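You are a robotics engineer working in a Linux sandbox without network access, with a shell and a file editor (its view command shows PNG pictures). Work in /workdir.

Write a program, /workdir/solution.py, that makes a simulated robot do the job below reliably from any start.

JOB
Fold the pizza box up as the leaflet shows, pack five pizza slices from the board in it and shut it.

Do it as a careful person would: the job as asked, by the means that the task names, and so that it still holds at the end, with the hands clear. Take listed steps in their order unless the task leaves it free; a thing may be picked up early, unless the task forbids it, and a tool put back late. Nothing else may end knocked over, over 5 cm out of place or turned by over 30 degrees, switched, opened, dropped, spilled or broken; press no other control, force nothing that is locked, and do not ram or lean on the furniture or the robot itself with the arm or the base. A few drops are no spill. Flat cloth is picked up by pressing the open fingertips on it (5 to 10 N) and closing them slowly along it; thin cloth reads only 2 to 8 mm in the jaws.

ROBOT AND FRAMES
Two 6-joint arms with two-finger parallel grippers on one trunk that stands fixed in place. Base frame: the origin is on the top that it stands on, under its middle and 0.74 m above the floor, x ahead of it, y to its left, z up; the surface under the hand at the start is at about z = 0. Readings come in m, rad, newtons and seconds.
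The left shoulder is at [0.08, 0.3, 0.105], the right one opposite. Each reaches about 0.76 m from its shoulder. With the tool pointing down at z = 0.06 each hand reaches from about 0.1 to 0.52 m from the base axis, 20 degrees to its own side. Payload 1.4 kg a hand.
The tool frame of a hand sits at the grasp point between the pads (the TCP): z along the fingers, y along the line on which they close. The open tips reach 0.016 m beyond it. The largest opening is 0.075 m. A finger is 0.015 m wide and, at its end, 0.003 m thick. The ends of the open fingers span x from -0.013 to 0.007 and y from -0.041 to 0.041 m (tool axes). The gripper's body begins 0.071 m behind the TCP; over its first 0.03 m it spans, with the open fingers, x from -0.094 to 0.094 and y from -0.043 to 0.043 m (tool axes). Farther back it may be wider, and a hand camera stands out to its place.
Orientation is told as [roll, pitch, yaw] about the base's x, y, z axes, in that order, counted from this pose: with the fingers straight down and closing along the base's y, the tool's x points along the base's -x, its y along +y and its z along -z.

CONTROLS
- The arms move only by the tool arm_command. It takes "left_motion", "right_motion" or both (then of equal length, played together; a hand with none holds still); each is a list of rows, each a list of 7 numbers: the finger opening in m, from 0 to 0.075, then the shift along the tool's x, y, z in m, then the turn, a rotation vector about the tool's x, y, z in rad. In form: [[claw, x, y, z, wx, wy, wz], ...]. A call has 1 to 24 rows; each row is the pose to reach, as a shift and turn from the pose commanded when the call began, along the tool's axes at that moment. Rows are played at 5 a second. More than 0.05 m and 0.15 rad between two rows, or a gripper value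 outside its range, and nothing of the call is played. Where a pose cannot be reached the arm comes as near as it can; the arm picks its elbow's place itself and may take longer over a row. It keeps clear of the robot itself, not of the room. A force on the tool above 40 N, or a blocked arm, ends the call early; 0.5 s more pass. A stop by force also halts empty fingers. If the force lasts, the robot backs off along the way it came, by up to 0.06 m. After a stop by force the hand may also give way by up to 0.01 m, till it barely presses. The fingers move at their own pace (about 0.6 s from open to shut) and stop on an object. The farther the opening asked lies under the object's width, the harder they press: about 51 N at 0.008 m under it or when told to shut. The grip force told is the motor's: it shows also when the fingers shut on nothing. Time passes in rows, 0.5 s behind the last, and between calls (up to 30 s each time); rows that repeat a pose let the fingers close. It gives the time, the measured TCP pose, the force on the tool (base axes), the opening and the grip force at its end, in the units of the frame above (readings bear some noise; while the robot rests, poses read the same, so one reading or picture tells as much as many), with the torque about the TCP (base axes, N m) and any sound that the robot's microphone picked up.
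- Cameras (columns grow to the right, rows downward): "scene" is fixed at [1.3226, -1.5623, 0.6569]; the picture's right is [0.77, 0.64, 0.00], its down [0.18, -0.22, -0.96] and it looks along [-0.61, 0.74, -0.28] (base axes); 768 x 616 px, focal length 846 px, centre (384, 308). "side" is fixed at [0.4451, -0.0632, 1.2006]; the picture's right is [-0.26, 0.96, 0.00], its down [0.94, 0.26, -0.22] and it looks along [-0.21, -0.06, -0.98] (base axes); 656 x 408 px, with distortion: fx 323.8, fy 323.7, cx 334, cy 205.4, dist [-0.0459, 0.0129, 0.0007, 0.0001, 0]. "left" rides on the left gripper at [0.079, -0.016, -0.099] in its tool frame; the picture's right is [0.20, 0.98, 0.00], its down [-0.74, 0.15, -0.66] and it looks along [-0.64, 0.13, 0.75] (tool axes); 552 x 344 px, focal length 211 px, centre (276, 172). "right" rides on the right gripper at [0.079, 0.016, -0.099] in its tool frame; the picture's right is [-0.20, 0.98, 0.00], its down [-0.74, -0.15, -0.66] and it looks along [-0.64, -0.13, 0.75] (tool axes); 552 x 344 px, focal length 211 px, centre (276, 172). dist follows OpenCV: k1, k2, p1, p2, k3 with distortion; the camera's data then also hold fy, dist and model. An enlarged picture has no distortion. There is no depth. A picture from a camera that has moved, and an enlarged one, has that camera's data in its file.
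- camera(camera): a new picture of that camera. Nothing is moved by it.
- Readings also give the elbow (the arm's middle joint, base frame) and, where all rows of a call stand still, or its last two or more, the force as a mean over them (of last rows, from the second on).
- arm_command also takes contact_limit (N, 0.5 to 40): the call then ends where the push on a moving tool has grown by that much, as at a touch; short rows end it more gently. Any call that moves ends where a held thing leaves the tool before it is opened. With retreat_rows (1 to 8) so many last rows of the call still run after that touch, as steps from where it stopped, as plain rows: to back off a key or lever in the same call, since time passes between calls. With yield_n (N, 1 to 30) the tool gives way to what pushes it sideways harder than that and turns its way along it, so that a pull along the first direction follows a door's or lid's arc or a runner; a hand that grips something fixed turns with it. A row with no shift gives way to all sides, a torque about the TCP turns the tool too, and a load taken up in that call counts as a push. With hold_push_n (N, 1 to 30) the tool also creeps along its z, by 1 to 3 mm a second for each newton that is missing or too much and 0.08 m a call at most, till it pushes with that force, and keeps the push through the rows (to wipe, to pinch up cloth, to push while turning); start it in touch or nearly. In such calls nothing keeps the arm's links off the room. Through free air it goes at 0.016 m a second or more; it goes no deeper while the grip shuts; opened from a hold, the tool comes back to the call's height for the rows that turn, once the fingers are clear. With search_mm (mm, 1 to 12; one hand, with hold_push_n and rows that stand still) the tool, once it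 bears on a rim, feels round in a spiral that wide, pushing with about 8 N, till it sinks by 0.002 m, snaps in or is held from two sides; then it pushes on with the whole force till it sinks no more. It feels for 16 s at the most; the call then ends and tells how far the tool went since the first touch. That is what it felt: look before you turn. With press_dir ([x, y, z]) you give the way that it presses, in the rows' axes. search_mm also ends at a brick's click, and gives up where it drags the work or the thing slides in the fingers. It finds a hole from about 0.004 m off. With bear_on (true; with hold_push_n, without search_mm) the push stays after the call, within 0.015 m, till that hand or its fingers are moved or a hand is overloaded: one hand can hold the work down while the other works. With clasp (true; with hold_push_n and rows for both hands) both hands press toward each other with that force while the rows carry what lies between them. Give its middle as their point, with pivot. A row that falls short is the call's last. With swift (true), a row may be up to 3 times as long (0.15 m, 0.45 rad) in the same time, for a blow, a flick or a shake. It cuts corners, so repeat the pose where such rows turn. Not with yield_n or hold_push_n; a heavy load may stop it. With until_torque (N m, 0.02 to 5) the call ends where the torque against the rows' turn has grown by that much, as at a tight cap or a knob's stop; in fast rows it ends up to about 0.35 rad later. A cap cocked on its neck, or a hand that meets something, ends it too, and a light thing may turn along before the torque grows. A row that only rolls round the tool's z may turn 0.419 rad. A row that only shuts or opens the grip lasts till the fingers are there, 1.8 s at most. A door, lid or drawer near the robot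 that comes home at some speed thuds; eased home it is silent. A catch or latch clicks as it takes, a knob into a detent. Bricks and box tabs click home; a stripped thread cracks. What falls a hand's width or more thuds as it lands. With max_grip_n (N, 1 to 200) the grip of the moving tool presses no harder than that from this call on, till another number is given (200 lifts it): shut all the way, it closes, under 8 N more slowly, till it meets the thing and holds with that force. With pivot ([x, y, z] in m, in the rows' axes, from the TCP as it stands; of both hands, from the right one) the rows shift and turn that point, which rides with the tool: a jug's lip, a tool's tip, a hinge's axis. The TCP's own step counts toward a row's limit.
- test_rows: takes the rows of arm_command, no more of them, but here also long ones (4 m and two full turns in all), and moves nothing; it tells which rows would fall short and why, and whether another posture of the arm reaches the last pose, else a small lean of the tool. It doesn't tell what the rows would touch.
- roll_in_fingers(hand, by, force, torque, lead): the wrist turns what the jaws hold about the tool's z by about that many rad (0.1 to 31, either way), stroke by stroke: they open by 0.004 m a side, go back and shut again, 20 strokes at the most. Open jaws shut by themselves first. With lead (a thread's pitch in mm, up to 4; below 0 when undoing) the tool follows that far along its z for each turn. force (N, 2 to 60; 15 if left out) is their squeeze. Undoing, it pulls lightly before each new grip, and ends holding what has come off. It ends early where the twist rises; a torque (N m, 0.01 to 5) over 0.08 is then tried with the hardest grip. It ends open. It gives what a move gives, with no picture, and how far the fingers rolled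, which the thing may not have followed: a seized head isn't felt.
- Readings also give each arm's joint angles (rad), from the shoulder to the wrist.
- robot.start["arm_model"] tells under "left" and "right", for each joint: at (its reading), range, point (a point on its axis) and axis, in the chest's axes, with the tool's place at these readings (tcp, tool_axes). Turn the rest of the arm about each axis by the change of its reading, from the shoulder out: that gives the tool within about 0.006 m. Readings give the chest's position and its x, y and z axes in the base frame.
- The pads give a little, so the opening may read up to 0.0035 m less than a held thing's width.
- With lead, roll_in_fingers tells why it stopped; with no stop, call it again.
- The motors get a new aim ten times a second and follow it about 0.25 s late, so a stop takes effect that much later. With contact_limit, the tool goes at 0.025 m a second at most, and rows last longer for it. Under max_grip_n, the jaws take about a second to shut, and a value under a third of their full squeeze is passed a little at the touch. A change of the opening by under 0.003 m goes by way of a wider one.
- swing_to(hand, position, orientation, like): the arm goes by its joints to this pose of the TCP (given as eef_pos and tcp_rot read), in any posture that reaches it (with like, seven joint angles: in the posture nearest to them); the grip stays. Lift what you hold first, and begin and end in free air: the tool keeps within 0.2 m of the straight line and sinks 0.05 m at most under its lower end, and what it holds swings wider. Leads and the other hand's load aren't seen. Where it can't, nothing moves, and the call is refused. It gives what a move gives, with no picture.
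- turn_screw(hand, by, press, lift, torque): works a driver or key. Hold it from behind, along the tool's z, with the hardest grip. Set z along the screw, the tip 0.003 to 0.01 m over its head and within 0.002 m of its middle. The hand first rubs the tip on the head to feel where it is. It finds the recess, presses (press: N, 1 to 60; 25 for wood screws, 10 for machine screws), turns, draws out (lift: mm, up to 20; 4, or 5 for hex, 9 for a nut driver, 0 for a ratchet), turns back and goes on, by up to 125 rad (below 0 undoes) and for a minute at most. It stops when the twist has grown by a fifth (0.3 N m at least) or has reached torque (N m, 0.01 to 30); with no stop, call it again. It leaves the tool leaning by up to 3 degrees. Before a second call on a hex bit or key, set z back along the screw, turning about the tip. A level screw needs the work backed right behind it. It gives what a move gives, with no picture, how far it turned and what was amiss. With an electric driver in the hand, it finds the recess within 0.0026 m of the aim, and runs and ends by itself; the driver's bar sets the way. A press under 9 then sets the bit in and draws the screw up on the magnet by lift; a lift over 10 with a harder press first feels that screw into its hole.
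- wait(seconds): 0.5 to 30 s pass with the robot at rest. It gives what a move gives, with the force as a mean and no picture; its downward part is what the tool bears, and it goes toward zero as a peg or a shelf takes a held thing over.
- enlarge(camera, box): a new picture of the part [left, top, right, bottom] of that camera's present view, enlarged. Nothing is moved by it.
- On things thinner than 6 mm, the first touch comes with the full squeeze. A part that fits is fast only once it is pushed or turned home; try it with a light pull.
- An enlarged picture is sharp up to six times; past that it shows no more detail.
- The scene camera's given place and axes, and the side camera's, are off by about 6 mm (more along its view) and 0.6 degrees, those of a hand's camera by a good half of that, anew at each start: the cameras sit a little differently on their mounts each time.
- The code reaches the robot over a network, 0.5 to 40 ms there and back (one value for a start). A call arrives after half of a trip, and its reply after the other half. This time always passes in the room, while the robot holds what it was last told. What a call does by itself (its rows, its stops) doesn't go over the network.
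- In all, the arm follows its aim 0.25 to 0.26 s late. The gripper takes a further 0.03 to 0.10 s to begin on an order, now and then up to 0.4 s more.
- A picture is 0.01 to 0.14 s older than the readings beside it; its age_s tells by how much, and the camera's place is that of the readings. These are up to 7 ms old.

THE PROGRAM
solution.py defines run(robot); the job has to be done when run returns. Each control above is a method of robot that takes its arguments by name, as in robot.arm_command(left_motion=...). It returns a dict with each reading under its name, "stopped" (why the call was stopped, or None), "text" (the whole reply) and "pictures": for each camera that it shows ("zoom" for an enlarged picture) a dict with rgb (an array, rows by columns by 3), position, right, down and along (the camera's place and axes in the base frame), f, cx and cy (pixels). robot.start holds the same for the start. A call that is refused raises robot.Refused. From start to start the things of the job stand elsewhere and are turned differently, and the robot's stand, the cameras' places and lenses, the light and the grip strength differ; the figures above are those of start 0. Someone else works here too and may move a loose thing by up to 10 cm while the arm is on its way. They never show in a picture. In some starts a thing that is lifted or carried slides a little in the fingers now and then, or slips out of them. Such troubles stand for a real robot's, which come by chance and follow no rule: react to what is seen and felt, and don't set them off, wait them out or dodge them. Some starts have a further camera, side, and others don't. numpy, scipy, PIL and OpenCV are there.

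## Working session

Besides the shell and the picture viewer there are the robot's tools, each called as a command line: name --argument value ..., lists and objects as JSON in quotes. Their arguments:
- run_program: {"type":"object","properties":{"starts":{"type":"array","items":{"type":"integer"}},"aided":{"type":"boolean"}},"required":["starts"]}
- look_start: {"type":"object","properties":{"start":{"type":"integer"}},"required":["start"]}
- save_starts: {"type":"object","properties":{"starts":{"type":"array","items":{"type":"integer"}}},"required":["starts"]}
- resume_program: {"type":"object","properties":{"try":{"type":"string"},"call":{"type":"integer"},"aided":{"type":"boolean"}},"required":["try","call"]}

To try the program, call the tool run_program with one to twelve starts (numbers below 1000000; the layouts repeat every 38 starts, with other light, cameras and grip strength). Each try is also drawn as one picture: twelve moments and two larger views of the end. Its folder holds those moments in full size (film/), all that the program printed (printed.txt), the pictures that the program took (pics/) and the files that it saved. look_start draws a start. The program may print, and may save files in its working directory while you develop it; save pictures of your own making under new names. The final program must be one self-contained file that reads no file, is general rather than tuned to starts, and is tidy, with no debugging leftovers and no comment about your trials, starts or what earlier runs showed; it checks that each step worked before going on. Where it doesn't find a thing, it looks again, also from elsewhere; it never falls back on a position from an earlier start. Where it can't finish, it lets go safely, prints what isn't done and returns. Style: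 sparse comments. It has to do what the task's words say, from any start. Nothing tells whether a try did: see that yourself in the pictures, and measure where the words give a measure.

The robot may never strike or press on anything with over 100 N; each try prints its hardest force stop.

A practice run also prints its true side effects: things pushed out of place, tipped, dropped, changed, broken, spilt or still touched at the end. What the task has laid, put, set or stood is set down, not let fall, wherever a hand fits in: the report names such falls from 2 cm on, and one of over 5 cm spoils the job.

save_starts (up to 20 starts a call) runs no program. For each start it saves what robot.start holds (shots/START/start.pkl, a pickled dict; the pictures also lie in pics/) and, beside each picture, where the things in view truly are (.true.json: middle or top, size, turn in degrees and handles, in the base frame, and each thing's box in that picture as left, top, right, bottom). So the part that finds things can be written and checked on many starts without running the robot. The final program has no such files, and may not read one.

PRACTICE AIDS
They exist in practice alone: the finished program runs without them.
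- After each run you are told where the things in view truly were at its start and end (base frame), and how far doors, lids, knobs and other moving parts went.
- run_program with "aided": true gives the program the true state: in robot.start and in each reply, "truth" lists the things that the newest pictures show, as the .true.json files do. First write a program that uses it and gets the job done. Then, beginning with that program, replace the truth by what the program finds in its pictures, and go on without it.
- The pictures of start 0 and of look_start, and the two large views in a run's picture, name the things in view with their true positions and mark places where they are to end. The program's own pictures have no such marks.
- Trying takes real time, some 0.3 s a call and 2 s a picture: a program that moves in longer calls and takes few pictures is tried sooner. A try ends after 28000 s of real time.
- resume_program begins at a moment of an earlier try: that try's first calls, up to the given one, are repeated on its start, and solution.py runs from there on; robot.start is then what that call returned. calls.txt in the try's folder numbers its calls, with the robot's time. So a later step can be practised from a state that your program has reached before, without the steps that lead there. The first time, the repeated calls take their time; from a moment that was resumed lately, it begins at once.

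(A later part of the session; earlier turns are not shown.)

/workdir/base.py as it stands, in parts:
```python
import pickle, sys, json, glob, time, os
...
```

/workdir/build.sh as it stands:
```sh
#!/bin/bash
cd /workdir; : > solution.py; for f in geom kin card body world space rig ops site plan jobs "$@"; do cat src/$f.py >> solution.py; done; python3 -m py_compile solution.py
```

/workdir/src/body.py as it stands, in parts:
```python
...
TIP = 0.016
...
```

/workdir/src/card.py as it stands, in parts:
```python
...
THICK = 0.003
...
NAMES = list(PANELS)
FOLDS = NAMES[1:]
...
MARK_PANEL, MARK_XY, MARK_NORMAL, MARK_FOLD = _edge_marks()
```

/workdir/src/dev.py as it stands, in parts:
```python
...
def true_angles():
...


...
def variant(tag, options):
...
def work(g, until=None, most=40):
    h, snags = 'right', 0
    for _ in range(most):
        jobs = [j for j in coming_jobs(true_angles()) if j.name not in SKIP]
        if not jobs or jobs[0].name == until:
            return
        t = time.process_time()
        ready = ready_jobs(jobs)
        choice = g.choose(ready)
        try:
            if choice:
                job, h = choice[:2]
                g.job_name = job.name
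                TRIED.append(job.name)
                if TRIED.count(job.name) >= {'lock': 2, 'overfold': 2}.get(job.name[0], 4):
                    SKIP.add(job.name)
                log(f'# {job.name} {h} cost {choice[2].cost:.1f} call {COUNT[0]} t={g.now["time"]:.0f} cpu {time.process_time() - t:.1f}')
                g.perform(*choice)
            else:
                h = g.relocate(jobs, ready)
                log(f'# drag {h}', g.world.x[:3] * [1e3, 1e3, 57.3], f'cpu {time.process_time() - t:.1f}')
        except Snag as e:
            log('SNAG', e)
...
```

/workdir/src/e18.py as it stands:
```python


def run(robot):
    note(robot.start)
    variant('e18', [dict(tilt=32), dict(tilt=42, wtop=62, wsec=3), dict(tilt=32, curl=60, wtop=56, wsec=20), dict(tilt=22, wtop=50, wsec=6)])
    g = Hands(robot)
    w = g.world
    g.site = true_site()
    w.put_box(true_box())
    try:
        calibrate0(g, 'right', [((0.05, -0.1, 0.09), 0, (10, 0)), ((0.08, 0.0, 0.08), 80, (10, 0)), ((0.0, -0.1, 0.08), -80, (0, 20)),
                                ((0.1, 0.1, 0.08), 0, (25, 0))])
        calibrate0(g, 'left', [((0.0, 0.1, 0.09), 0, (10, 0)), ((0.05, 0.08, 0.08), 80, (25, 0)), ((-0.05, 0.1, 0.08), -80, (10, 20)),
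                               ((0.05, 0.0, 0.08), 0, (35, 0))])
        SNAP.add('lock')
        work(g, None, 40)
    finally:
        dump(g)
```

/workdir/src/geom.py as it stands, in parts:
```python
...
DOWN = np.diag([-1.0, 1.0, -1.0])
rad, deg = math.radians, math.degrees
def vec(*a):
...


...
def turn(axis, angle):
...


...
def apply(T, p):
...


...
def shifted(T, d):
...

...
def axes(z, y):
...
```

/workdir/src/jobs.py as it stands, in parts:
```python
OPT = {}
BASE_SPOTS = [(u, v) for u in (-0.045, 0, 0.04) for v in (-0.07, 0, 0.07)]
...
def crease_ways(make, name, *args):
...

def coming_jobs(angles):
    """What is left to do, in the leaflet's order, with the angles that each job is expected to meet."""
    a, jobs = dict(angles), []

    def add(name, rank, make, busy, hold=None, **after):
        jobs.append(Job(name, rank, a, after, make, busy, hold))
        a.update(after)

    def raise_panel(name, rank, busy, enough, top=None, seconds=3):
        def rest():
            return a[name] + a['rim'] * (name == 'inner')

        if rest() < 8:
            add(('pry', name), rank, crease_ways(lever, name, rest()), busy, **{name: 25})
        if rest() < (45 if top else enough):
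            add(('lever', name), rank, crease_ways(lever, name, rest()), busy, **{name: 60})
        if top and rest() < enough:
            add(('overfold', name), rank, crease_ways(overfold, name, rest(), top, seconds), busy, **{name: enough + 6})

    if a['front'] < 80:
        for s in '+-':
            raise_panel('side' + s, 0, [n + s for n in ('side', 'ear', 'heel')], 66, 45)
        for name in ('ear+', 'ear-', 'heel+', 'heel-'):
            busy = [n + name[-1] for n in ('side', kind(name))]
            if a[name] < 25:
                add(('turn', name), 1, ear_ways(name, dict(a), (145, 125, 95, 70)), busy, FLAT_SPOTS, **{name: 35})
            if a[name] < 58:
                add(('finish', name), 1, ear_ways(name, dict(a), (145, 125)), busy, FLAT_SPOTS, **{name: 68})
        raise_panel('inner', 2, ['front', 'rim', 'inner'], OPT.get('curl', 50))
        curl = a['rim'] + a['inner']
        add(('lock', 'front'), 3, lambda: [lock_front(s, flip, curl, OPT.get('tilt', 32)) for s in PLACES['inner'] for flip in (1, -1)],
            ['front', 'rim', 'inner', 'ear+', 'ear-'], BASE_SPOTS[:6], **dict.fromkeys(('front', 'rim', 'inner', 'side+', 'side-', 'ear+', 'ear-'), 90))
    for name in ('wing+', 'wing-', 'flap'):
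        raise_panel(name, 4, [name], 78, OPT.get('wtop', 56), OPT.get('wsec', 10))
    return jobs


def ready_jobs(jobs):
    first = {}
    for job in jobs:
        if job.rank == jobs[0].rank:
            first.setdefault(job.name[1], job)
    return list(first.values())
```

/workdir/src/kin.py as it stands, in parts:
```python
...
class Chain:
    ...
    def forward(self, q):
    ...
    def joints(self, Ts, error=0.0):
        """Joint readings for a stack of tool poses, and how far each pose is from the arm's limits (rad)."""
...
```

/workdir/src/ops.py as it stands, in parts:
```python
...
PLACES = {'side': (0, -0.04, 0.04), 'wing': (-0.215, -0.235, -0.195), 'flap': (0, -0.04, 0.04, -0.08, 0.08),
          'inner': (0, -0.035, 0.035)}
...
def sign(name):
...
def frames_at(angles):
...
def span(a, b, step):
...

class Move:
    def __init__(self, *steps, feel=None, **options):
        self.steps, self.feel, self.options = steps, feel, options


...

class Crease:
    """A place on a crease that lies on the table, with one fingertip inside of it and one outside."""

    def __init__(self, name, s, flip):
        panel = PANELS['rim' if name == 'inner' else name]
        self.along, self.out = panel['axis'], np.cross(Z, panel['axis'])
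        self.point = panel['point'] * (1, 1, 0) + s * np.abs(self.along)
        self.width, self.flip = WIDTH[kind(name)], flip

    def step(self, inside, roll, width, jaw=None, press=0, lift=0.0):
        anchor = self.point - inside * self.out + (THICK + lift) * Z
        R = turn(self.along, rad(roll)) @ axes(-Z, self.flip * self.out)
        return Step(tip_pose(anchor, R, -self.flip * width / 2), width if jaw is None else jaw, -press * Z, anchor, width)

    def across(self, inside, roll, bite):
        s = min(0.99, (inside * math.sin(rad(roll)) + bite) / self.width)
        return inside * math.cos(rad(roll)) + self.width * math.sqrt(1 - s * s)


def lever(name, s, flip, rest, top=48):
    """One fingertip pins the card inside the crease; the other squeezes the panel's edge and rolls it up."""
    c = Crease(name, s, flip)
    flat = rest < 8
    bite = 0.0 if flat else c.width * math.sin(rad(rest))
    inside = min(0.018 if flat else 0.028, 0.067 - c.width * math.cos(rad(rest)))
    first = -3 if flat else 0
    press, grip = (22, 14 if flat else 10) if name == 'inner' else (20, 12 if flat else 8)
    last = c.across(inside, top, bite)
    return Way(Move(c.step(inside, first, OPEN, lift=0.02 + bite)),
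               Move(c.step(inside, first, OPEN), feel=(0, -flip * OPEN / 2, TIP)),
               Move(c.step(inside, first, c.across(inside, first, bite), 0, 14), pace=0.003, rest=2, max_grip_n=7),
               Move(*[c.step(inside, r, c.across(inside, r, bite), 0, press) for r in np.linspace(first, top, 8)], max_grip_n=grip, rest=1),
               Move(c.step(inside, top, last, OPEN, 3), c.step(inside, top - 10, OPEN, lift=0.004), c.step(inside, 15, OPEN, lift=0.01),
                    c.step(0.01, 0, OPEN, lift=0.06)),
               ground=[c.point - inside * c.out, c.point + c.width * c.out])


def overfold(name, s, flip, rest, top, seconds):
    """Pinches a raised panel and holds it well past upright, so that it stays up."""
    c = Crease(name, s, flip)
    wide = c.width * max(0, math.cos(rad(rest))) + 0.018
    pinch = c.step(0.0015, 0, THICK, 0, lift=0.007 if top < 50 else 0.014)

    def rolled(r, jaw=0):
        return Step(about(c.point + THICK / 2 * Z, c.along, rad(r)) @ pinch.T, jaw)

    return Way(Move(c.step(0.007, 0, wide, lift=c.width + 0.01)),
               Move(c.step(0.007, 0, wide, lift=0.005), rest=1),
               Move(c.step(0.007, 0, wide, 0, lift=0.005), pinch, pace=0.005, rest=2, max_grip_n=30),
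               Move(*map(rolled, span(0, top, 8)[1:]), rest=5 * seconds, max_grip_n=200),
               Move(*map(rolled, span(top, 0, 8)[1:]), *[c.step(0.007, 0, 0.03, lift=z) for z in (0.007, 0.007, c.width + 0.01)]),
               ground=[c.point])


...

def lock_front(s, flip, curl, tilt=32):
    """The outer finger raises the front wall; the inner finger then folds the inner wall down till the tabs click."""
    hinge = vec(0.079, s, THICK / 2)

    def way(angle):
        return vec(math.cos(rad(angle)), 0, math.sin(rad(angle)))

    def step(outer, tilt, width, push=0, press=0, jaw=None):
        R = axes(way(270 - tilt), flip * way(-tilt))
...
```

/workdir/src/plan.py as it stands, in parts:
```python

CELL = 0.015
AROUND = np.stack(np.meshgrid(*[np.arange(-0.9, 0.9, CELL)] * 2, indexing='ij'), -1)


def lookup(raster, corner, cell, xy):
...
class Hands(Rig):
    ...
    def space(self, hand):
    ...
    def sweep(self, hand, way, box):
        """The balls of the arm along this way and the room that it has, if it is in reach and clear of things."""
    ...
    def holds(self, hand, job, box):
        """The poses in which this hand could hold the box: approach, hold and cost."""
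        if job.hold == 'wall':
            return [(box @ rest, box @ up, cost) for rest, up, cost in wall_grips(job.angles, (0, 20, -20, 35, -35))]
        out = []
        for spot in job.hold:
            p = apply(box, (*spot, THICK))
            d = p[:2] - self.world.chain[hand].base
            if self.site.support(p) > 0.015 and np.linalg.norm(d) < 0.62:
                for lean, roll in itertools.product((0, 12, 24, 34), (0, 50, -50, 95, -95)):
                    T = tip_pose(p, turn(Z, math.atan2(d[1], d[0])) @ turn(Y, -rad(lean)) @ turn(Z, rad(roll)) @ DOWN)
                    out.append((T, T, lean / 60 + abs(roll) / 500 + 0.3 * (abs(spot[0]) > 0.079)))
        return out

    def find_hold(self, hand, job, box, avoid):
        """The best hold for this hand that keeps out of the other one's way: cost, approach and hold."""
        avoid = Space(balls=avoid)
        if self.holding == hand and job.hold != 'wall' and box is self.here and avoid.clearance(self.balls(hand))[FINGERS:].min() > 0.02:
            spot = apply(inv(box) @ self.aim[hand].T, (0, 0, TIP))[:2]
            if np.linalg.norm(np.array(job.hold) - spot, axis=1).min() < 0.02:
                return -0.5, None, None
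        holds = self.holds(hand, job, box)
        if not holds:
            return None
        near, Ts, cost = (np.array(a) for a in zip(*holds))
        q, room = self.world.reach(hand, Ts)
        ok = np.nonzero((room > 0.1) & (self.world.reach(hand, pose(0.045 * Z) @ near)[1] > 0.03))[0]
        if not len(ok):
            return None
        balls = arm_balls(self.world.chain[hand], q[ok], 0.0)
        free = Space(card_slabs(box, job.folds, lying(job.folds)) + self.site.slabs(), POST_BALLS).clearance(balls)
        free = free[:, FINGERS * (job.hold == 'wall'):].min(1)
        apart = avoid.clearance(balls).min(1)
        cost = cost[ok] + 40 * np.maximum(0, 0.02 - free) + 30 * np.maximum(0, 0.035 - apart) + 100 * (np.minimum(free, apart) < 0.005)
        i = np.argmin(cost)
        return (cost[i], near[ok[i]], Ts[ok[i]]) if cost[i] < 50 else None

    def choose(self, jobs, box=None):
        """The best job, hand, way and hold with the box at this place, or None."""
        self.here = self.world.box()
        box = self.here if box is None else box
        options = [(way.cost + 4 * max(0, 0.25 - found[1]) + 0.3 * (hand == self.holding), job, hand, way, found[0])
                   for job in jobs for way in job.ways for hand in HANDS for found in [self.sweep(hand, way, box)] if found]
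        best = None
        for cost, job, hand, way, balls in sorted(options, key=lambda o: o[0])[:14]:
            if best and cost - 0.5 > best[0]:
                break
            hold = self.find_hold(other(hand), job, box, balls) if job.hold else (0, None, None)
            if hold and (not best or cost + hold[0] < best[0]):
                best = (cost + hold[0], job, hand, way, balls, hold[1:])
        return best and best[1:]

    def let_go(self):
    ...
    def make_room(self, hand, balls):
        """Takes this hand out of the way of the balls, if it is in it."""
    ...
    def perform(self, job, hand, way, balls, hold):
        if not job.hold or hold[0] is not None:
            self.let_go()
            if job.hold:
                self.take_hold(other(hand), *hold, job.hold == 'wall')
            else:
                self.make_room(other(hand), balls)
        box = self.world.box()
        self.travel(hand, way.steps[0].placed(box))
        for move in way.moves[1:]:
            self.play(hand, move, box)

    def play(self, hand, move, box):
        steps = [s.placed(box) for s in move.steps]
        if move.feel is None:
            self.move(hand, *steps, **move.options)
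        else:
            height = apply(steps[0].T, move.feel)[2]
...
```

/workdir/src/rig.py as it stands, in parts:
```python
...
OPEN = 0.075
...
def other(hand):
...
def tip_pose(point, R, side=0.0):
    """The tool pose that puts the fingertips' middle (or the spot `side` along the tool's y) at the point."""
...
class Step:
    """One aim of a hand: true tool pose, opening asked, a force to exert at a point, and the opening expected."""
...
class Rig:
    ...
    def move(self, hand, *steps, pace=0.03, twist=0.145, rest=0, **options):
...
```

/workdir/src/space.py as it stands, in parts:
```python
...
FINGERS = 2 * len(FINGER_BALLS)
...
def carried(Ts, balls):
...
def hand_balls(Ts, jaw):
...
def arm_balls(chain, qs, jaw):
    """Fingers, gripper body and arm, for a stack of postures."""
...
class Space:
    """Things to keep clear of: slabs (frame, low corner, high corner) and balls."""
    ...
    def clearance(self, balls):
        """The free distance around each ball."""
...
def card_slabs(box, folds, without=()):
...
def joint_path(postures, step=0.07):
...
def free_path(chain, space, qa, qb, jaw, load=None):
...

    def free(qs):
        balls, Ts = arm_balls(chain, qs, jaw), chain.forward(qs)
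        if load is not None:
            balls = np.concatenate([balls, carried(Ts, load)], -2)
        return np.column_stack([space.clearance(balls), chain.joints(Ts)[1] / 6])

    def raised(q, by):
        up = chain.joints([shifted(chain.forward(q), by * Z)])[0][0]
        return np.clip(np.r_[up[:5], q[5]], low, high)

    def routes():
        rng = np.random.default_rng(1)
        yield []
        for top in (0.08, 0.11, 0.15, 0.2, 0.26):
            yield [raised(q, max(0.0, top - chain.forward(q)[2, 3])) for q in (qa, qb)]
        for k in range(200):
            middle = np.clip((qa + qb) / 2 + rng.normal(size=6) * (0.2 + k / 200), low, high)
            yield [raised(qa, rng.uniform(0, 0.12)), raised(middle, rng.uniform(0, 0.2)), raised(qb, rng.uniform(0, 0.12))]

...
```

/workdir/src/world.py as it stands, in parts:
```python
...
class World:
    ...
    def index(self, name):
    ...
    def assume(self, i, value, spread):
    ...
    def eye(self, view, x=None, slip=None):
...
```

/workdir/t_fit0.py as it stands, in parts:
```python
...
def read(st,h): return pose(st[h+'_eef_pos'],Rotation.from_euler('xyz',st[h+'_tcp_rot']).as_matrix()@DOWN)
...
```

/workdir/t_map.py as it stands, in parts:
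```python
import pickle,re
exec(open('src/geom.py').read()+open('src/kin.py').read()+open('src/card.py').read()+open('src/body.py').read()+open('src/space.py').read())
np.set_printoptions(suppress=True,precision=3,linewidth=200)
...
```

```bash
cd /workdir; python3 - <<'E'
p='src/space.py'; s=open(p).read()
a=s.index("    def free(qs):"); b=s.index("    def raised(")
s=s[:a]+'''    def free(qs):
        balls = arm_balls(chain, qs, jaw)
        return space.clearance(balls if load is None else np.concatenate([balls, carried(chain.forward(qs), load)], -2))

    def room(qs):
        return chain.joints(chain.forward(qs))[1].min()

'''+s[b:]
a=s.index("        for k in range(200):")
s=s[:a]+'''        for k in range(100):
            middle = np.clip((qa + qb) / 2 + rng.normal(size=6) * (0.2 + k / 100), low, high)
            yield [raised(qa, rng.uniform(0, 0.12)), raised(middle, rng.uniform(0, 0.2)), raised(qb, rng.uniform(0, 0.12))]

    ends, least = free(np.array([qa, qb])) - 0.003, min(0.07, room(np.array([qa, qb])) - 0.02)
    for margin in (0.015, 0.006):
        for route in routes():
            qs = joint_path([qa, *route, qb])
            gone = np.r_[0, np.cumsum(np.abs(np.diff(qs, axis=0)).max(1))][:, None]
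            need = np.minimum(margin, np.minimum(ends[0] + margin * gone, ends[1] + margin * (gone[-1] - gone)))
            if room(qs) >= least and (free(qs) >= need).all():
                return [qa, *route, qb]
'''
open(p,'w').write(s)

p='src/ops.py'; s=open(p).read()
a=s.index("class Move:"); b=s.index("class Crease:")
s=s[:a]+'''def toward(angle):
    return vec(math.cos(rad(angle)), 0, math.sin(rad(angle)))


def behind(edge, spot, normal):
    """Where a fingertip has to be to bear on a panel at the spot, or with its pad on the panel's edge."""
    return spot - max(0, (spot - edge) @ normal) * normal


class Move:
    """Steps played in one go. With feel, a touch-down; with alone, the other hand lets go first. It leaves these angles."""

    def __init__(self, *steps, feel=None, alone=False, leaves=None, **options):
        self.steps, self.feel, self.alone, self.leaves, self.options = steps, feel, alone, leaves or {}, options


class Way:
    """One way to do a job: its moves, what speaks against it, the spots that need the table under them, and the card's sweep."""

    def __init__(self, *moves, cost=0.0, ground=(), sweep=()):
        self.moves, self.cost, self.ground, self.sweep = moves, cost, np.reshape(ground, (-1, 3)), np.reshape(sweep, (-1, 4))
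        self.steps = [s for m in moves for s in m.steps]
        self.Ts = np.array([s.T for s in self.steps])
        self.spans = np.array([s.span for s in self.steps])
        self.held = sum(len(m.steps) for m in itertools.takewhile(lambda m: not m.alone, moves))


'''+s[b:]
s=s.replace('''    def step(self, inside, roll, width, jaw=None, press=0, lift=0.0):''','''    def step(self, inside, roll, width, jaw=None, press=0, lift=0.0, push=0):''')
s=s.replace("-press * Z, anchor, width)","-press * Z - push * self.out, anchor, width)")
a=s.index("def lever("); b=s.index("def overfold(")
s=s[:a]+'''def lever(name, s, flip, rest, top=48):
    """One fingertip pins the card inside the crease; the other squeezes the panel's edge and rolls it up."""
    c = Crease(name, s, flip)
    inside, bite = 0.018, 0.0 if rest < 6 else c.width * math.sin(rad(rest))
    first = 0 if bite else -3
    push, slow = OPT.get('push', 6), OPT.get('slow', 8) * (not bite)

    def rolled(roll, press, push=0):
        return c.step(inside, roll, c.across(inside, roll, bite), 0, press, push=push)

    last = c.across(inside, top, bite)
    return Way(Move(c.step(inside, first, OPEN, lift=0.02 + bite)),
               Move(c.step(inside, first, OPEN), feel=(0, -flip * OPEN / 2, TIP)),
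               Move(rolled(first, 8, push / 2), pace=0.003, rest=2, max_grip_n=7),
               Move(*[rolled(first + k, 20, push) for k in range(slow + 1)],
                    *[rolled(r, 22 - r / 6, push * (1 - r / top)) for r in np.linspace(first + slow, top, 8)[1:]],
                    max_grip_n=OPT.get('grip', 12), rest=1),
               Move(c.step(inside, top, last, OPEN, 3), c.step(inside, top - 10, OPEN, lift=0.004), c.step(inside, 15, OPEN, lift=0.01),
                    c.step(0.01, 0, OPEN, lift=0.06)),
               ground=[c.point - inside * c.out, c.point + c.width * c.out])


'''+s[b:]
a=s.index("def lock_front(")
s=s[:a]+'''def lift_front(s, flip, front, curl, top=50):
    """Pinches the standing inner wall and lifts the front wall by it."""
    def at(f, total, jaw=0, back=0.0):
        tip = vec(0.079, s, THICK / 2) + 0.0491 * toward(f) + (0.02 + back) * toward(total)
        return Step(tip_pose(tip, axes(-toward(total), flip * toward(total - 90))), jaw)

    first, rest = front + curl, 0.59 * (top - 15)
    return Way(Move(at(front, first, 0.044, 0.045)),
               Move(at(front, first, 0.044), rest=1),
               Move(at(front, first), rest=2, max_grip_n=40),
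               Move(*[at(f, first + 0.7 * (f - front)) for f in span(front, top, 6)[1:]], rest=5),
               Move(at(rest, rest + curl - 5), *[at(rest, rest + curl - 5, 0.04, back) for back in (0, 0, 0.045)], pace=0.02),
               ground=[vec(0.07, s, 0)])


def lock_front(s, flip, front, curl, tilt=32):
    """The outer finger raises the front wall; the inner finger then folds the inner wall down till the tabs click."""
    hinge = vec(0.079, s, THICK / 2)

    def step(outer, tilt, width, push=0, press=0, jaw=None):
        R = axes(toward(270 - tilt), flip * toward(-tilt))
        return Step(tip_pose(outer, R, flip * width / 2), width if jaw is None else jaw, -push * X - press * Z, outer, width)

    def outer_tip(f):
        face = hinge + THICK / 2 * toward(f - 90)
        tip = behind(face + 0.0505 * toward(f), face + np.interp(f, (45, 90), (0.028, 0.045)) * toward(f), toward(180 - tilt))
        return tip + max(0, 0.003 - tip[2]) * Z

    def folding(total):
        rim = hinge + 0.0491 * Z + 0.0067 * toward(min(total, 180))
        inner = rim + 0.036 * toward(total) + THICK / 2 * toward(total - 90)
        outer = vec(0.0805, s, min(0.046, inner[2] - 0.004 * (270 - total) / 20))
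        d = inner - outer
        return step(outer, min(tilt, deg(math.atan2(d[2], -d[0]))), np.linalg.norm(d), 4, 5)

    home, start = vec(0.0805, s, 0.015), outer_tip(front) + 0.01 * X
    return Way(Move(step(start + 0.06 * toward(90 - tilt), tilt, OPEN)),
               Move(step(start, tilt, OPEN), rest=1),
               Move(*[step(outer_tip(f), tilt, OPEN, 2 + f / 20) for f in span(front, 91, 8)], pace=0.006, rest=1),
               Move(step(vec(0.0805, s, 0.046), tilt, 0.05, 6), rest=2),
               Move(*map(folding, span(90 + curl + 10, 215, 8)), rest=1),
               Move(*map(folding, span(215, 262, 8)), rest=1),
               Move(step(home, 0, 0.01, jaw=0), rest=4),
               Move(*[step(home + 0.008 * X + z * Z, 0, 0.03) for z in (0, 0, 0.05)]),
               ground=[vec(0.07, s, 0)])


def lid_angles(total):
    back = min(0.88 * total, 87)
    return {'back': back, 'lid': total - back}


@functools.cache
def lid_sweep(top):
    points = []
    for total in span(0, top, 10):
        frames = frames_at({**lid_angles(total), 'flap': 75, 'wing+': 85, 'wing-': 85})
        points += [apply(frames[n], np.insert(MARK_XY[MARK_PANEL == NAMES.index(n)][::4], 2, 0, 1)) for n in ('lid', 'flap', 'wing+', 'wing-')]
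    return np.insert(np.vstack(points), 3, 0.008, 1)


def raise_lid(wing, flip, first, top, pitches):
    """Pinches a wing lightly, so that it can turn in the fingers, and raises the back wall and the lid by it."""
    def at(total, jaw=0, back=0.0):
        pin = apply(frames_at({**lid_angles(total), wing: 88})[wing], (-0.213, sign(wing) * 0.15, THICK / 2))
        up = toward(90 - np.interp(total, (0, top), pitches))
        return Step(tip_pose(pin + (back - 0.009) * up, axes(-up, flip * Y)), jaw)

    rest = max(first, 0.5 * (top - 25))
    return Way(Move(at(first, 0.04, 0.04)),
               Move(at(first, 0.04), rest=1),
               Move(at(first), rest=3, max_grip_n=15),
               Move(*map(at, span(first, top, 6)[1:]), rest=10, leaves=lid_angles(top)),
               Move(*map(at, span(top, rest, 8)[1:]), at(rest, 0.036), at(rest, 0.036), at(rest, 0.036, 0.05), leaves=lid_angles(rest)),
               cost=(85 - top) / 25 + abs(pitches[0]) / 100, sweep=lid_sweep(top))


def shut_lid(s, flip, first, tilts, lean):
    """The rear finger swings the lid over; the front finger steers the flap in behind the front wall."""
    def lid_spot(total, reach):
        return apply(frames_at(lid_angles(total))['lid'], (-0.1282 - reach, s, 0))

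    def step(rear, tilt, width=OPEN, force=(0, 0, 0)):
        R = turn(X, rad(lean)) @ turn(Y, -rad(tilt)) @ axes(-Z, flip * X)
        return Step(tip_pose(rear, R, -flip * width / 2), width, force, rear)

    def pushing(total, force=2, off=0.0):
        tilt = np.interp(total, (40, 100, 150), (tilts[0], tilts[1], 0))
        rear = behind(lid_spot(total, 0.1495), lid_spot(total, 0.1), toward(tilt))
        return step(rear + max(0, 0.004 - rear[2]) * Z - off * X, tilt, force=force * toward(90 - total))

    def steering(total, front, height):
        rear = lid_spot(total, 0.1)
        d = vec(front, s, height) - rear
        return step(rear, deg(math.atan2(d[2], d[0])), np.linalg.norm(d), (-2, 0, -2))

    near, top = pushing(first, 0, 0.02), lid_spot(181, 0.1)
    return Way(Move(Step(shifted(near.T, -0.05 * near.T[:3, 2]), OPEN)),
               Move(near, rest=1),
               Move(*map(pushing, span(first, 118, 6)), pace=0.02, leaves=lid_angles(118)),
               Move(*map(pushing, span(118, 155, 6)[1:]), pace=0.015, alone=True),
               Move(steering(157, 0.085, 0.07), steering(159, 0.072, 0.066), steering(160, 0.061, 0.066), pace=0.005, rest=2),
               Move(steering(165, 0.061, 0.061), steering(169, 0.064, 0.059), pace=0.004, rest=1),
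               Move(step(lid_spot(170, 0.1), 0, force=-3 * Z), step(top, 0, force=-8 * Z), pace=0.004, rest=OPT.get('stay', 25)),
               Move(step(top + 0.012 * Z, 0), pace=0.003, rest=2),
               Move(step(top + 0.05 * Z, 0), leaves=lid_angles(180)),
               cost=abs(lean) / 40 + abs(s) * 10 + (25 - tilts[0]) / 40, sweep=lid_sweep(118))
'''
open(p,'w').write(s)

p='src/plan.py'; s=open(p).read()
s=s.replace('''                for lean, roll in itertools.product((0, 12, 24, 34), (0, 50, -50, 95, -95)):
                    T = tip_pose(p, turn(Z, math.atan2(d[1], d[0])) @ turn(Y, -rad(lean)) @ turn(Z, rad(roll)) @ DOWN)
                    out.append((T, T, lean / 60 + abs(roll) / 500 + 0.3 * (abs(spot[0]) > 0.079)))
''','''                facing = turn(Z, math.atan2(d[1], d[0]))
                for R, cost in PRESSES:
                    T = tip_pose(p, facing @ R)
                    out.append((T, T, cost + 0.3 * (abs(spot[0]) > 0.079)))
''')
s=s.replace('''CELL = 0.015
''','''CELL = 0.015
PRESSES = [(turn(Y, -rad(lean)) @ turn(X, rad(side)) @ turn(Z, rad(roll)) @ DOWN, math.hypot(lean, side) / 60 + abs(roll) / 500)
           for lean, side in ((0, 0), (12, 0), (24, 0), (34, 0), (0, 25), (0, -25), (20, 25), (20, -25)) for roll in (0, 50, -50, 95, -95)]
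''')
s=s.replace("hold = self.find_hold(other(hand), job, box, balls) if job.hold else (0, None, None)",
"""busy = np.vstack([balls[:way.held].reshape(-1, 4), carried(box, way.sweep)])
            hold = self.find_hold(other(hand), job, box, busy) if job.hold else (0, None, None)""")
s=s.replace('''        for move in way.moves[1:]:
            self.play(hand, move, box)
''','''        for move in way.moves[1:]:
            if move.alone:
                self.let_go()
                self.make_room(other(hand), np.vstack([balls.reshape(-1, 4), carried(box, lid_sweep(180))]))
            self.play(hand, move, box)
            for name, angle in move.leaves.items():
                self.world.assume(self.world.index(name), rad(angle), 0.1)
''')
s=s.replace('''        if self.holding == hand and job.hold != 'wall' and box is self.here and avoid.clearance(self.balls(hand))[FINGERS:].min() > 0.02:''',
'''        if self.holding == hand and job.hold != 'wall' and box is self.here and avoid.clearance(self.balls(hand)).min() > 0.015:''')
open(p,'w').write(s)

p='src/jobs.py'; s=open(p).read()
a=s.index("        if rest() < 8:"); b=s.index("    if a['front'] < 80:")
s=s[:a]+'''        if rest() < OPT.get('pried', 22):
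            add(('pry', name), rank, crease_ways(lever, name, rest()), busy, **{name: 30})
        if rest() < enough:
            add(('overfold', name), rank, crease_ways(overfold, name, rest(), top, seconds), busy, **{name: enough + 6})

'''+s[b:]
a=s.index("        raise_panel('inner'"); b=s.index("def ready_jobs")
s=s[:a]+'''        raise_panel('inner', 2, ['front', 'rim', 'inner'], 55, 45, 2)
        curl, wall = a['rim'] + a['inner'], ['front', 'rim', 'inner', 'ear+', 'ear-']
        if a['front'] < 10:
            add(('lift', 'front'), 3, front_ways(lift_front, a['front'], curl), wall, BASE_SPOTS[3:], front=20)
        add(('lock', 'front'), 3, front_ways(lock_front, a['front'], curl), wall, BASE_SPOTS, **dict.fromkeys(wall + ['side+', 'side-'], 90))
    if a['lid'] < 30:
        for name in ('wing+', 'wing-'):
            raise_panel(name, 4, [name], 76, *OPT.get('wing', (56, 4)))
        raise_panel('flap', 4, ['flap'], *OPT.get('flap', (66, 45, 1)))
    top = ['back', 'lid', 'flap', 'wing+', 'wing-']
    if a['back'] + a['lid'] < 12:
        add(('raise', 'lid'), 5, lid_ways(a['back'] + a['lid']), top, BASE_SPOTS, back=25)
    if a['back'] + a['lid'] < 172:
        add(('shut', 'lid'), 7, shut_ways(a['back'] + a['lid']), top + ['front', 'rim', 'inner'], 'wall', back=90, lid=90)
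    return jobs


'''+s[b:]
s=s.replace("def coming_jobs(",'''def front_ways(make, *args):
    return lambda: [make(s, flip, *args) for s in PLACES['inner'] for flip in (1, -1)]


def lid_ways(now):
    return lambda: [raise_lid(wing, flip, now, top, pitches) for wing in ('wing+', 'wing-') for flip in (1, -1)
                    for top, pitches in ((85, (0, 45)), (85, (20, 45)), (65, (0, 25)), (65, (-15, 25)), (65, (20, 25)))]


def shut_ways(now):
    return lambda: [shut_lid(s, flip, now, tilts, lean) for s in (0, 0.05, -0.05) for flip in (1, -1) for tilts in ((25, 25), (25, 0), (12, 0))
                    for lean in (0, 25, -25)]


def coming_jobs(''')
s=s.replace("def raise_panel(name, rank, busy, enough, top=None, seconds=3)","def raise_panel(name, rank, busy, enough, top, seconds=3)")
s=s.replace("    if a['front'] < 80:","    if a['front'] < 80 or a['rim'] + a['inner'] < 165:")
open(p,'w').write(s)
E
cat > t_lid.py <<'E'
exec(open('base.py').read())
base={n:90 for n in FOLDS}; base.update({'wing+':85,'wing-':85,'flap':75})
def cl(step,total,skip=()):
    a={**base,**lid_angles(total)}
    out={}
    b=hand_balls(step.T,step.span)
    for n,sl in zip(NAMES,card_slabs(np.eye(4),{k:rad(v) for k,v in a.items()})):
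        if n not in skip: 
            c=Space([sl]).clearance(b); out[n]=(round(c[:FINGERS].min()*1e3),round(c[FINGERS:].min()*1e3))
    return {k:v for k,v in out.items() if min(v)<8}
for flip in (1,-1):
  for top,p in ((85, (0, 45)), (85, (20, 45)), (65, (0, 25)), (65, (-15, 25)), (65, (20, 25))):
    w=raise_lid('wing+',flip,0,top,p)
    print(flip,top,p,cl(w.moves[1].steps[0],0,['wing+']),cl(w.moves[3].steps[-1],top,['wing+']))
for flip in (1,-1):
  for tilts in ((25,25),(12,0)):
   for lean in (0,25):
    w=shut_lid(0,flip,15,tilts,lean)
    print(flip,tilts,lean,[ (round(t),cl(s,t)) for s,t in list(zip(w.moves[2].steps,span(15,118,6)))[::4]], cl(w.moves[3].steps[-1],155),cl(w.moves[5].steps[-1],169))
E
python3 t_lid.py | cut -c1-330
```

```text
1 85 (0, 45) {} {}
1 85 (20, 45) {} {}
1 65 (0, 25) {} {}
1 65 (-15, 25) {} {}
1 65 (20, 25) {} {}
-1 85 (0, 45) {} {'flap': (-11, 4)}
-1 85 (20, 45) {} {'flap': (-11, 4)}
-1 65 (0, 25) {} {'flap': (-11, 4)}
-1 65 (-15, 25) {'flap': (7, 30)} {'flap': (-11, 4)}
-1 65 (20, 25) {} {'flap': (-11, 4)}
1 (25, 25) 0 [(15, {'lid': (2, 36), 'flap': (2, 1)}), (38, {'lid': (0, 25), 'flap': (1, -1)}), (61, {'lid': (0, 21), 'flap': (1, 8)}), (84, {'lid': (-1, 25)}), (107, {'lid': (0, 32), 'flap': (5, 31)})] {'lid': (0, 49)} {'lid': (0, 49), 'flap': (-4, 49)}
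1 (25, 25) 25 [(15, {'lid': (3, -2), 'flap': (2, -19), 'wing-': (-1, -7)}), (38, {'lid': (3, -9), 'flap': (3, -20), 'wing-': (4, -5)}), (61, {'lid': (1, -8), 'flap': (2, -12), 'wing-': (15, -4)}), (84, {'lid': (-1, -5), 'flap': (6, -11), 'wing-': (7, -2)}), (107, {'lid': (0, -8), 'flap': (-7, -9), 'wing-': (14, 0)})] {'lid': (0,
1 (12, 0) 0 [(15, {'lid': (1, 45), 'flap': (-1, 7)}), (38, {'lid': (1, 30), 'flap': (0, -3)}), (61, {'lid': (1, 23), 'flap': (2, 1)}), (84, {'lid': (-1, 21), 'flap': (1, 9)}), (107, {'lid': (-1, 25)})] {'lid': (0, 49)} {'lid': (0, 49), 'flap': (-4, 49)}
1 (12, 0) 25 [(15, {'lid': (1, 6), 'flap': (-1, -10), 'wing-': (4, -3)}), (38, {'lid': (1, -3), 'flap': (1, -23), 'wing-': (7, -4)}), (61, {'lid': (1, -6), 'flap': (1, -23), 'wing-': (20, -1)}), (84, {'lid': (-1, -11), 'flap': (1, -14), 'wing-': (15, 0)}), (107, {'lid': (-1, -3), 'flap': (14, -9), 'wing-': (17, 1)})] {'lid': (0,
-1 (25, 25) 0 [(15, {'lid': (2, 36), 'flap': (2, 1)}), (38, {'lid': (0, 25), 'flap': (1, -1)}), (61, {'lid': (0, 21), 'flap': (1, 8)}), (84, {'lid': (-1, 25)}), (107, {'lid': (0, 32), 'flap': (5, 31)})] {'lid': (0, 49)} {'lid': (0, 49), 'flap': (-4, 49)}
-1 (25, 25) 25 [(15, {'lid': (-3, 29), 'flap': (-4, -10), 'wing-': (82, 4)}), (38, {'lid': (-2, 18), 'flap': (-2, -7)}), (61, {'lid': (-4, 15), 'flap': (-5, 1)}), (84, {'lid': (-1, 14)}), (107, {'lid': (-1, 22), 'flap': (2, 22)})] {'lid': (0, 36)} {'lid': (-1, 38), 'flap': (-4, 39)}
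-1 (12, 0) 0 [(15, {'lid': (1, 45), 'flap': (-1, 7)}), (38, {'lid': (1, 30), 'flap': (0, -3)}), (61, {'lid': (1, 23), 'flap': (2, 1)}), (84, {'lid': (-1, 21), 'flap': (1, 9)}), (107, {'lid': (-1, 25)})] {'lid': (0, 49)} {'lid': (0, 49), 'flap': (-4, 49)}
-1 (12, 0) 25 [(15, {'lid': (0, 37), 'flap': (-1, 0), 'wing-': (87, 0)}), (38, {'lid': (-1, 24), 'flap': (0, -14), 'wing-': (89, -1)}), (61, {'lid': (-1, 18), 'flap': (0, -14), 'wing-': (90, 4)}), (84, {'lid': (-1, 15), 'flap': (0, -5)}), (107, {'lid': (-2, 16)})] {'lid': (0, 36)} {'lid': (-1, 38), 'flap': (-4, 39)}
```

```bash
cd /workdir; python3 - <<'E'
p='src/ops.py'; s=open(p).read()
s=s.replace("rear = behind(lid_spot(total, 0.1495), lid_spot(total, 0.1), toward(tilt))",
"rear = behind(lid_spot(total, 0.1495), lid_spot(total, np.interp(total, (60, 95), (0.123, 0.1))), toward(tilt))\n        rear -= np.interp(total, (0, 60), (0.018, 0)) * Z")
s=s.replace("R = turn(X, rad(lean)) @ turn(Y, -rad(tilt))","R = turn(X, -flip * rad(lean)) @ turn(Y, -rad(tilt))")
open(p,'w').write(s)
p='src/jobs.py'; s=open(p).read()
s=s.replace("for lean in (0, 25, -25)]","for lean in (0, 25)]")
s=s.replace('''for wing in ('wing+', 'wing-') for flip in (1, -1)
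                    for top, pitches in ((85, (0, 45)), (85, (20, 45)), (65, (0, 25)), (65, (-15, 25)), (65, (20, 25)))]''','''for wing in ('wing+', 'wing-') for flip, top, pitches in (
        (1, 85, (0, 45)), (1, 85, (20, 45)), (1, 65, (0, 25)), (1, 65, (-15, 25)), (1, 65, (20, 25)), (-1, 65, (0, 50)), (-1, 65, (20, 50)))]''')
open(p,'w').write(s)
E
sed -i 's/((85, (0, 45)), (85, (20, 45)), (65, (0, 25)), (65, (-15, 25)), (65, (20, 25)))/((65,(0,50)),(65,(20,50)))/' t_lid.py; python3 t_lid.py | cut -c1-300
python3 - <<'E'
exec(open('/workdir/base.py').read())
for t in (15,30,50):
    w=shut_lid(0,1,t,(25,25),0); s=w.moves[2].steps[0]; F=frames_at(lid_angles(t))['lid']
    print(t,apply(s.T,(0,-0.0375,TIP))*1e3,apply(s.T,(0,0.0375,TIP))*1e3,apply(F,(-0.2777,0,0))*1e3)
E
python3 fake.py 1 2>&1 | grep -v hold | tail -22
```

```text
1 65 (0, 50) {} {}
1 65 (20, 50) {} {}
-1 65 (0, 50) {} {'flap': (7, 30)}
-1 65 (20, 50) {} {'flap': (7, 30)}
1 (25, 25) 0 [(15, {'lid': (6, 39), 'flap': (6, 2)}), (38, {'lid': (2, 40), 'flap': (3, 13)}), (61, {'lid': (-1, 43), 'flap': (0, 30)}), (84, {'lid': (-1, 32)}), (107, {'lid': (0, 32), 'flap': (5, 31)})] {'lid': (0, 49)} {'lid': (0, 49), 'flap': (-4, 49)}
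1 (25, 25) 25 [(15, {'lid': (3, 30), 'flap': (2, -7)}), (38, {'lid': (1, 31), 'flap': (0, 6)}), (61, {'lid': (-3, 36), 'flap': (-1, 23)}), (84, {'lid': (-1, 22)}), (107, {'lid': (-1, 22), 'flap': (2, 22)})] {'lid': (0, 36)} {'lid': (-1, 38), 'flap': (-4, 39)}
1 (12, 0) 0 [(15, {'lid': (3, 42), 'flap': (2, 6)}), (38, {'lid': (1, 42), 'flap': (1, 8)}), (61, {'lid': (0, 44), 'flap': (0, 20)}), (84, {'lid': (-1, 28), 'flap': (0, 16)}), (107, {'lid': (-1, 25)})] {'lid': (0, 49)} {'lid': (0, 49), 'flap': (-4, 49)}
1 (12, 0) 25 [(15, {'lid': (3, 34), 'flap': (2, -4), 'wing+': (86, -3)}), (38, {'lid': (1, 34), 'flap': (0, -4)}), (61, {'lid': (0, 38), 'flap': (0, 7)}), (84, {'lid': (-2, 23), 'flap': (0, 2)}), (107, {'lid': (-2, 16)})] {'lid': (0, 36)} {'lid': (-1, 38), 'flap': (-4, 39)}
-1 (25, 25) 0 [(15, {'lid': (6, 39), 'flap': (6, 2)}), (38, {'lid': (2, 40), 'flap': (3, 13)}), (61, {'lid': (-1, 43), 'flap': (0, 30)}), (84, {'lid': (-1, 32)}), (107, {'lid': (0, 32), 'flap': (5, 31)})] {'lid': (0, 49)} {'lid': (0, 49), 'flap': (-4, 49)}
-1 (25, 25) 25 [(15, {'lid': (3, 30), 'flap': (2, -7)}), (38, {'lid': (1, 31), 'flap': (0, 6)}), (61, {'lid': (-3, 36), 'flap': (-1, 23)}), (84, {'lid': (-1, 22)}), (107, {'lid': (-1, 22), 'flap': (2, 22)})] {'lid': (0, 36)} {'lid': (-1, 38), 'flap': (-4, 39)}
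-1 (12, 0) 0 [(15, {'lid': (3, 42), 'flap': (2, 6)}), (38, {'lid': (1, 42), 'flap': (1, 8)}), (61, {'lid': (0, 44), 'flap': (0, 20)}), (84, {'lid': (-1, 28), 'flap': (0, 16)}), (107, {'lid': (-1, 25)})] {'lid': (0, 49)} {'lid': (0, 49), 'flap': (-4, 49)}
-1 (12, 0) 25 [(15, {'lid': (3, 34), 'flap': (2, -4), 'wing-': (86, -3)}), (38, {'lid': (1, 34), 'flap': (0, -4)}), (61, {'lid': (0, 38), 'flap': (0, 7)}), (84, {'lid': (-2, 23), 'flap': (0, 2)}), (107, {'lid': (-2, 16)})] {'lid': (0, 36)} {'lid': (-1, 38), 'flap': (-4, 39)}
15 [-264.5    0.    21. ] [-196.5    0.    52.7] [-271.7    0.    50. ]
30 [-244.1    0.    68.2] [-176.1    0.    99.8] [-253.3    0.    96.8]
50 [-200.8    0.   123. ] [-132.8    0.   154.7] [-211.6    0.   149.2]
# drag right [ 258. -153.  101.] cpu 13.9
('turn', 'heel-') right cost 0.2 t=145 cpu 3.7
('finish', 'heel-') right cost 0.2 t=157 cpu 1.5
('turn', 'ear+') right cost 0.7 t=176 cpu 1.9
('finish', 'ear+') right cost 0.2 t=188 cpu 0.5
('pry', 'inner') right cost 0.0 t=201 cpu 0.3
('overfold', 'inner') right cost 0.0 t=212 cpu 0.2
('lift', 'front') left cost 0.0 t=229 cpu 1.1
('lock', 'front') left cost 0.0 t=252 cpu 2.1
('pry', 'wing-') right cost 0.0 t=264 cpu 0.5
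('overfold', 'wing-') right cost 0.0 t=278 cpu 0.4
('pry', 'flap') right cost 0.0 t=291 cpu 0.4
('overfold', 'flap') right cost 0.0 t=300 cpu 0.3
# drag right [ 178. -153. -159.] cpu 5.2
('pry', 'wing+') right cost 0.9 t=330 cpu 0.3
# drag left [ 218. -173. -159.] cpu 4.2
# drag right [ 278. -253.  -49.] cpu 4.8
('overfold', 'wing+') right cost 0.0 t=375 cpu 0.4
# drag right [ 298. -173.  121.] cpu 7.2
('raise', 'lid') right cost 0.8 t=409 cpu 1.3
# drag right [ 278. -173.  121.] cpu 4.5
('shut', 'lid') right cost 0.9 t=455 cpu 2.4
```

```bash
cd /workdir; sed -i 's/(0, 60), (0.018, 0))/(0, 60), (0.012, 0))/' src/ops.py
python3 - <<'E'
p='src/dev.py'; s=open(p).read()
s=s.replace("        if not jobs or jobs[0].name == until:\n            return\n","        if not jobs or jobs[0].name == until or (jobs[0].name[0] == 'shut' and true_angles()['inner'] < 60):\n            return\n")
s=s.replace("{'lock': 2, 'overfold': 2}","{'lock': 2, 'overfold': 3, 'lift': 2, 'shut': 2, 'raise': 2}")
open(p,'w').write(s)
p='src/e18.py'; s=open(p).read()
import re
s=re.sub(r"variant\(.*\n","""variant('e18b', [dict(push=6, slow=8, grip=12, flap=(66, 45, 1)), dict(push=0, slow=8, grip=12, flap=(55, 30, 1)),
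                    dict(push=6, slow=8, grip=18, flap=(76, 56, 4)), dict(push=8, slow=0, grip=16, flap=(66, 45, 1)),
                    dict(push=10, slow=8, grip=14, flap=(55, 30, 1))])\n""",s)
s=s.replace("SNAP.add('lock')","SNAP.update(['lock', 'shut', 'raise'])").replace("None, 40","None, 45")
open(p,'w').write(s)
E
./build.sh dbg dev e18
```

```text
(no output)
```

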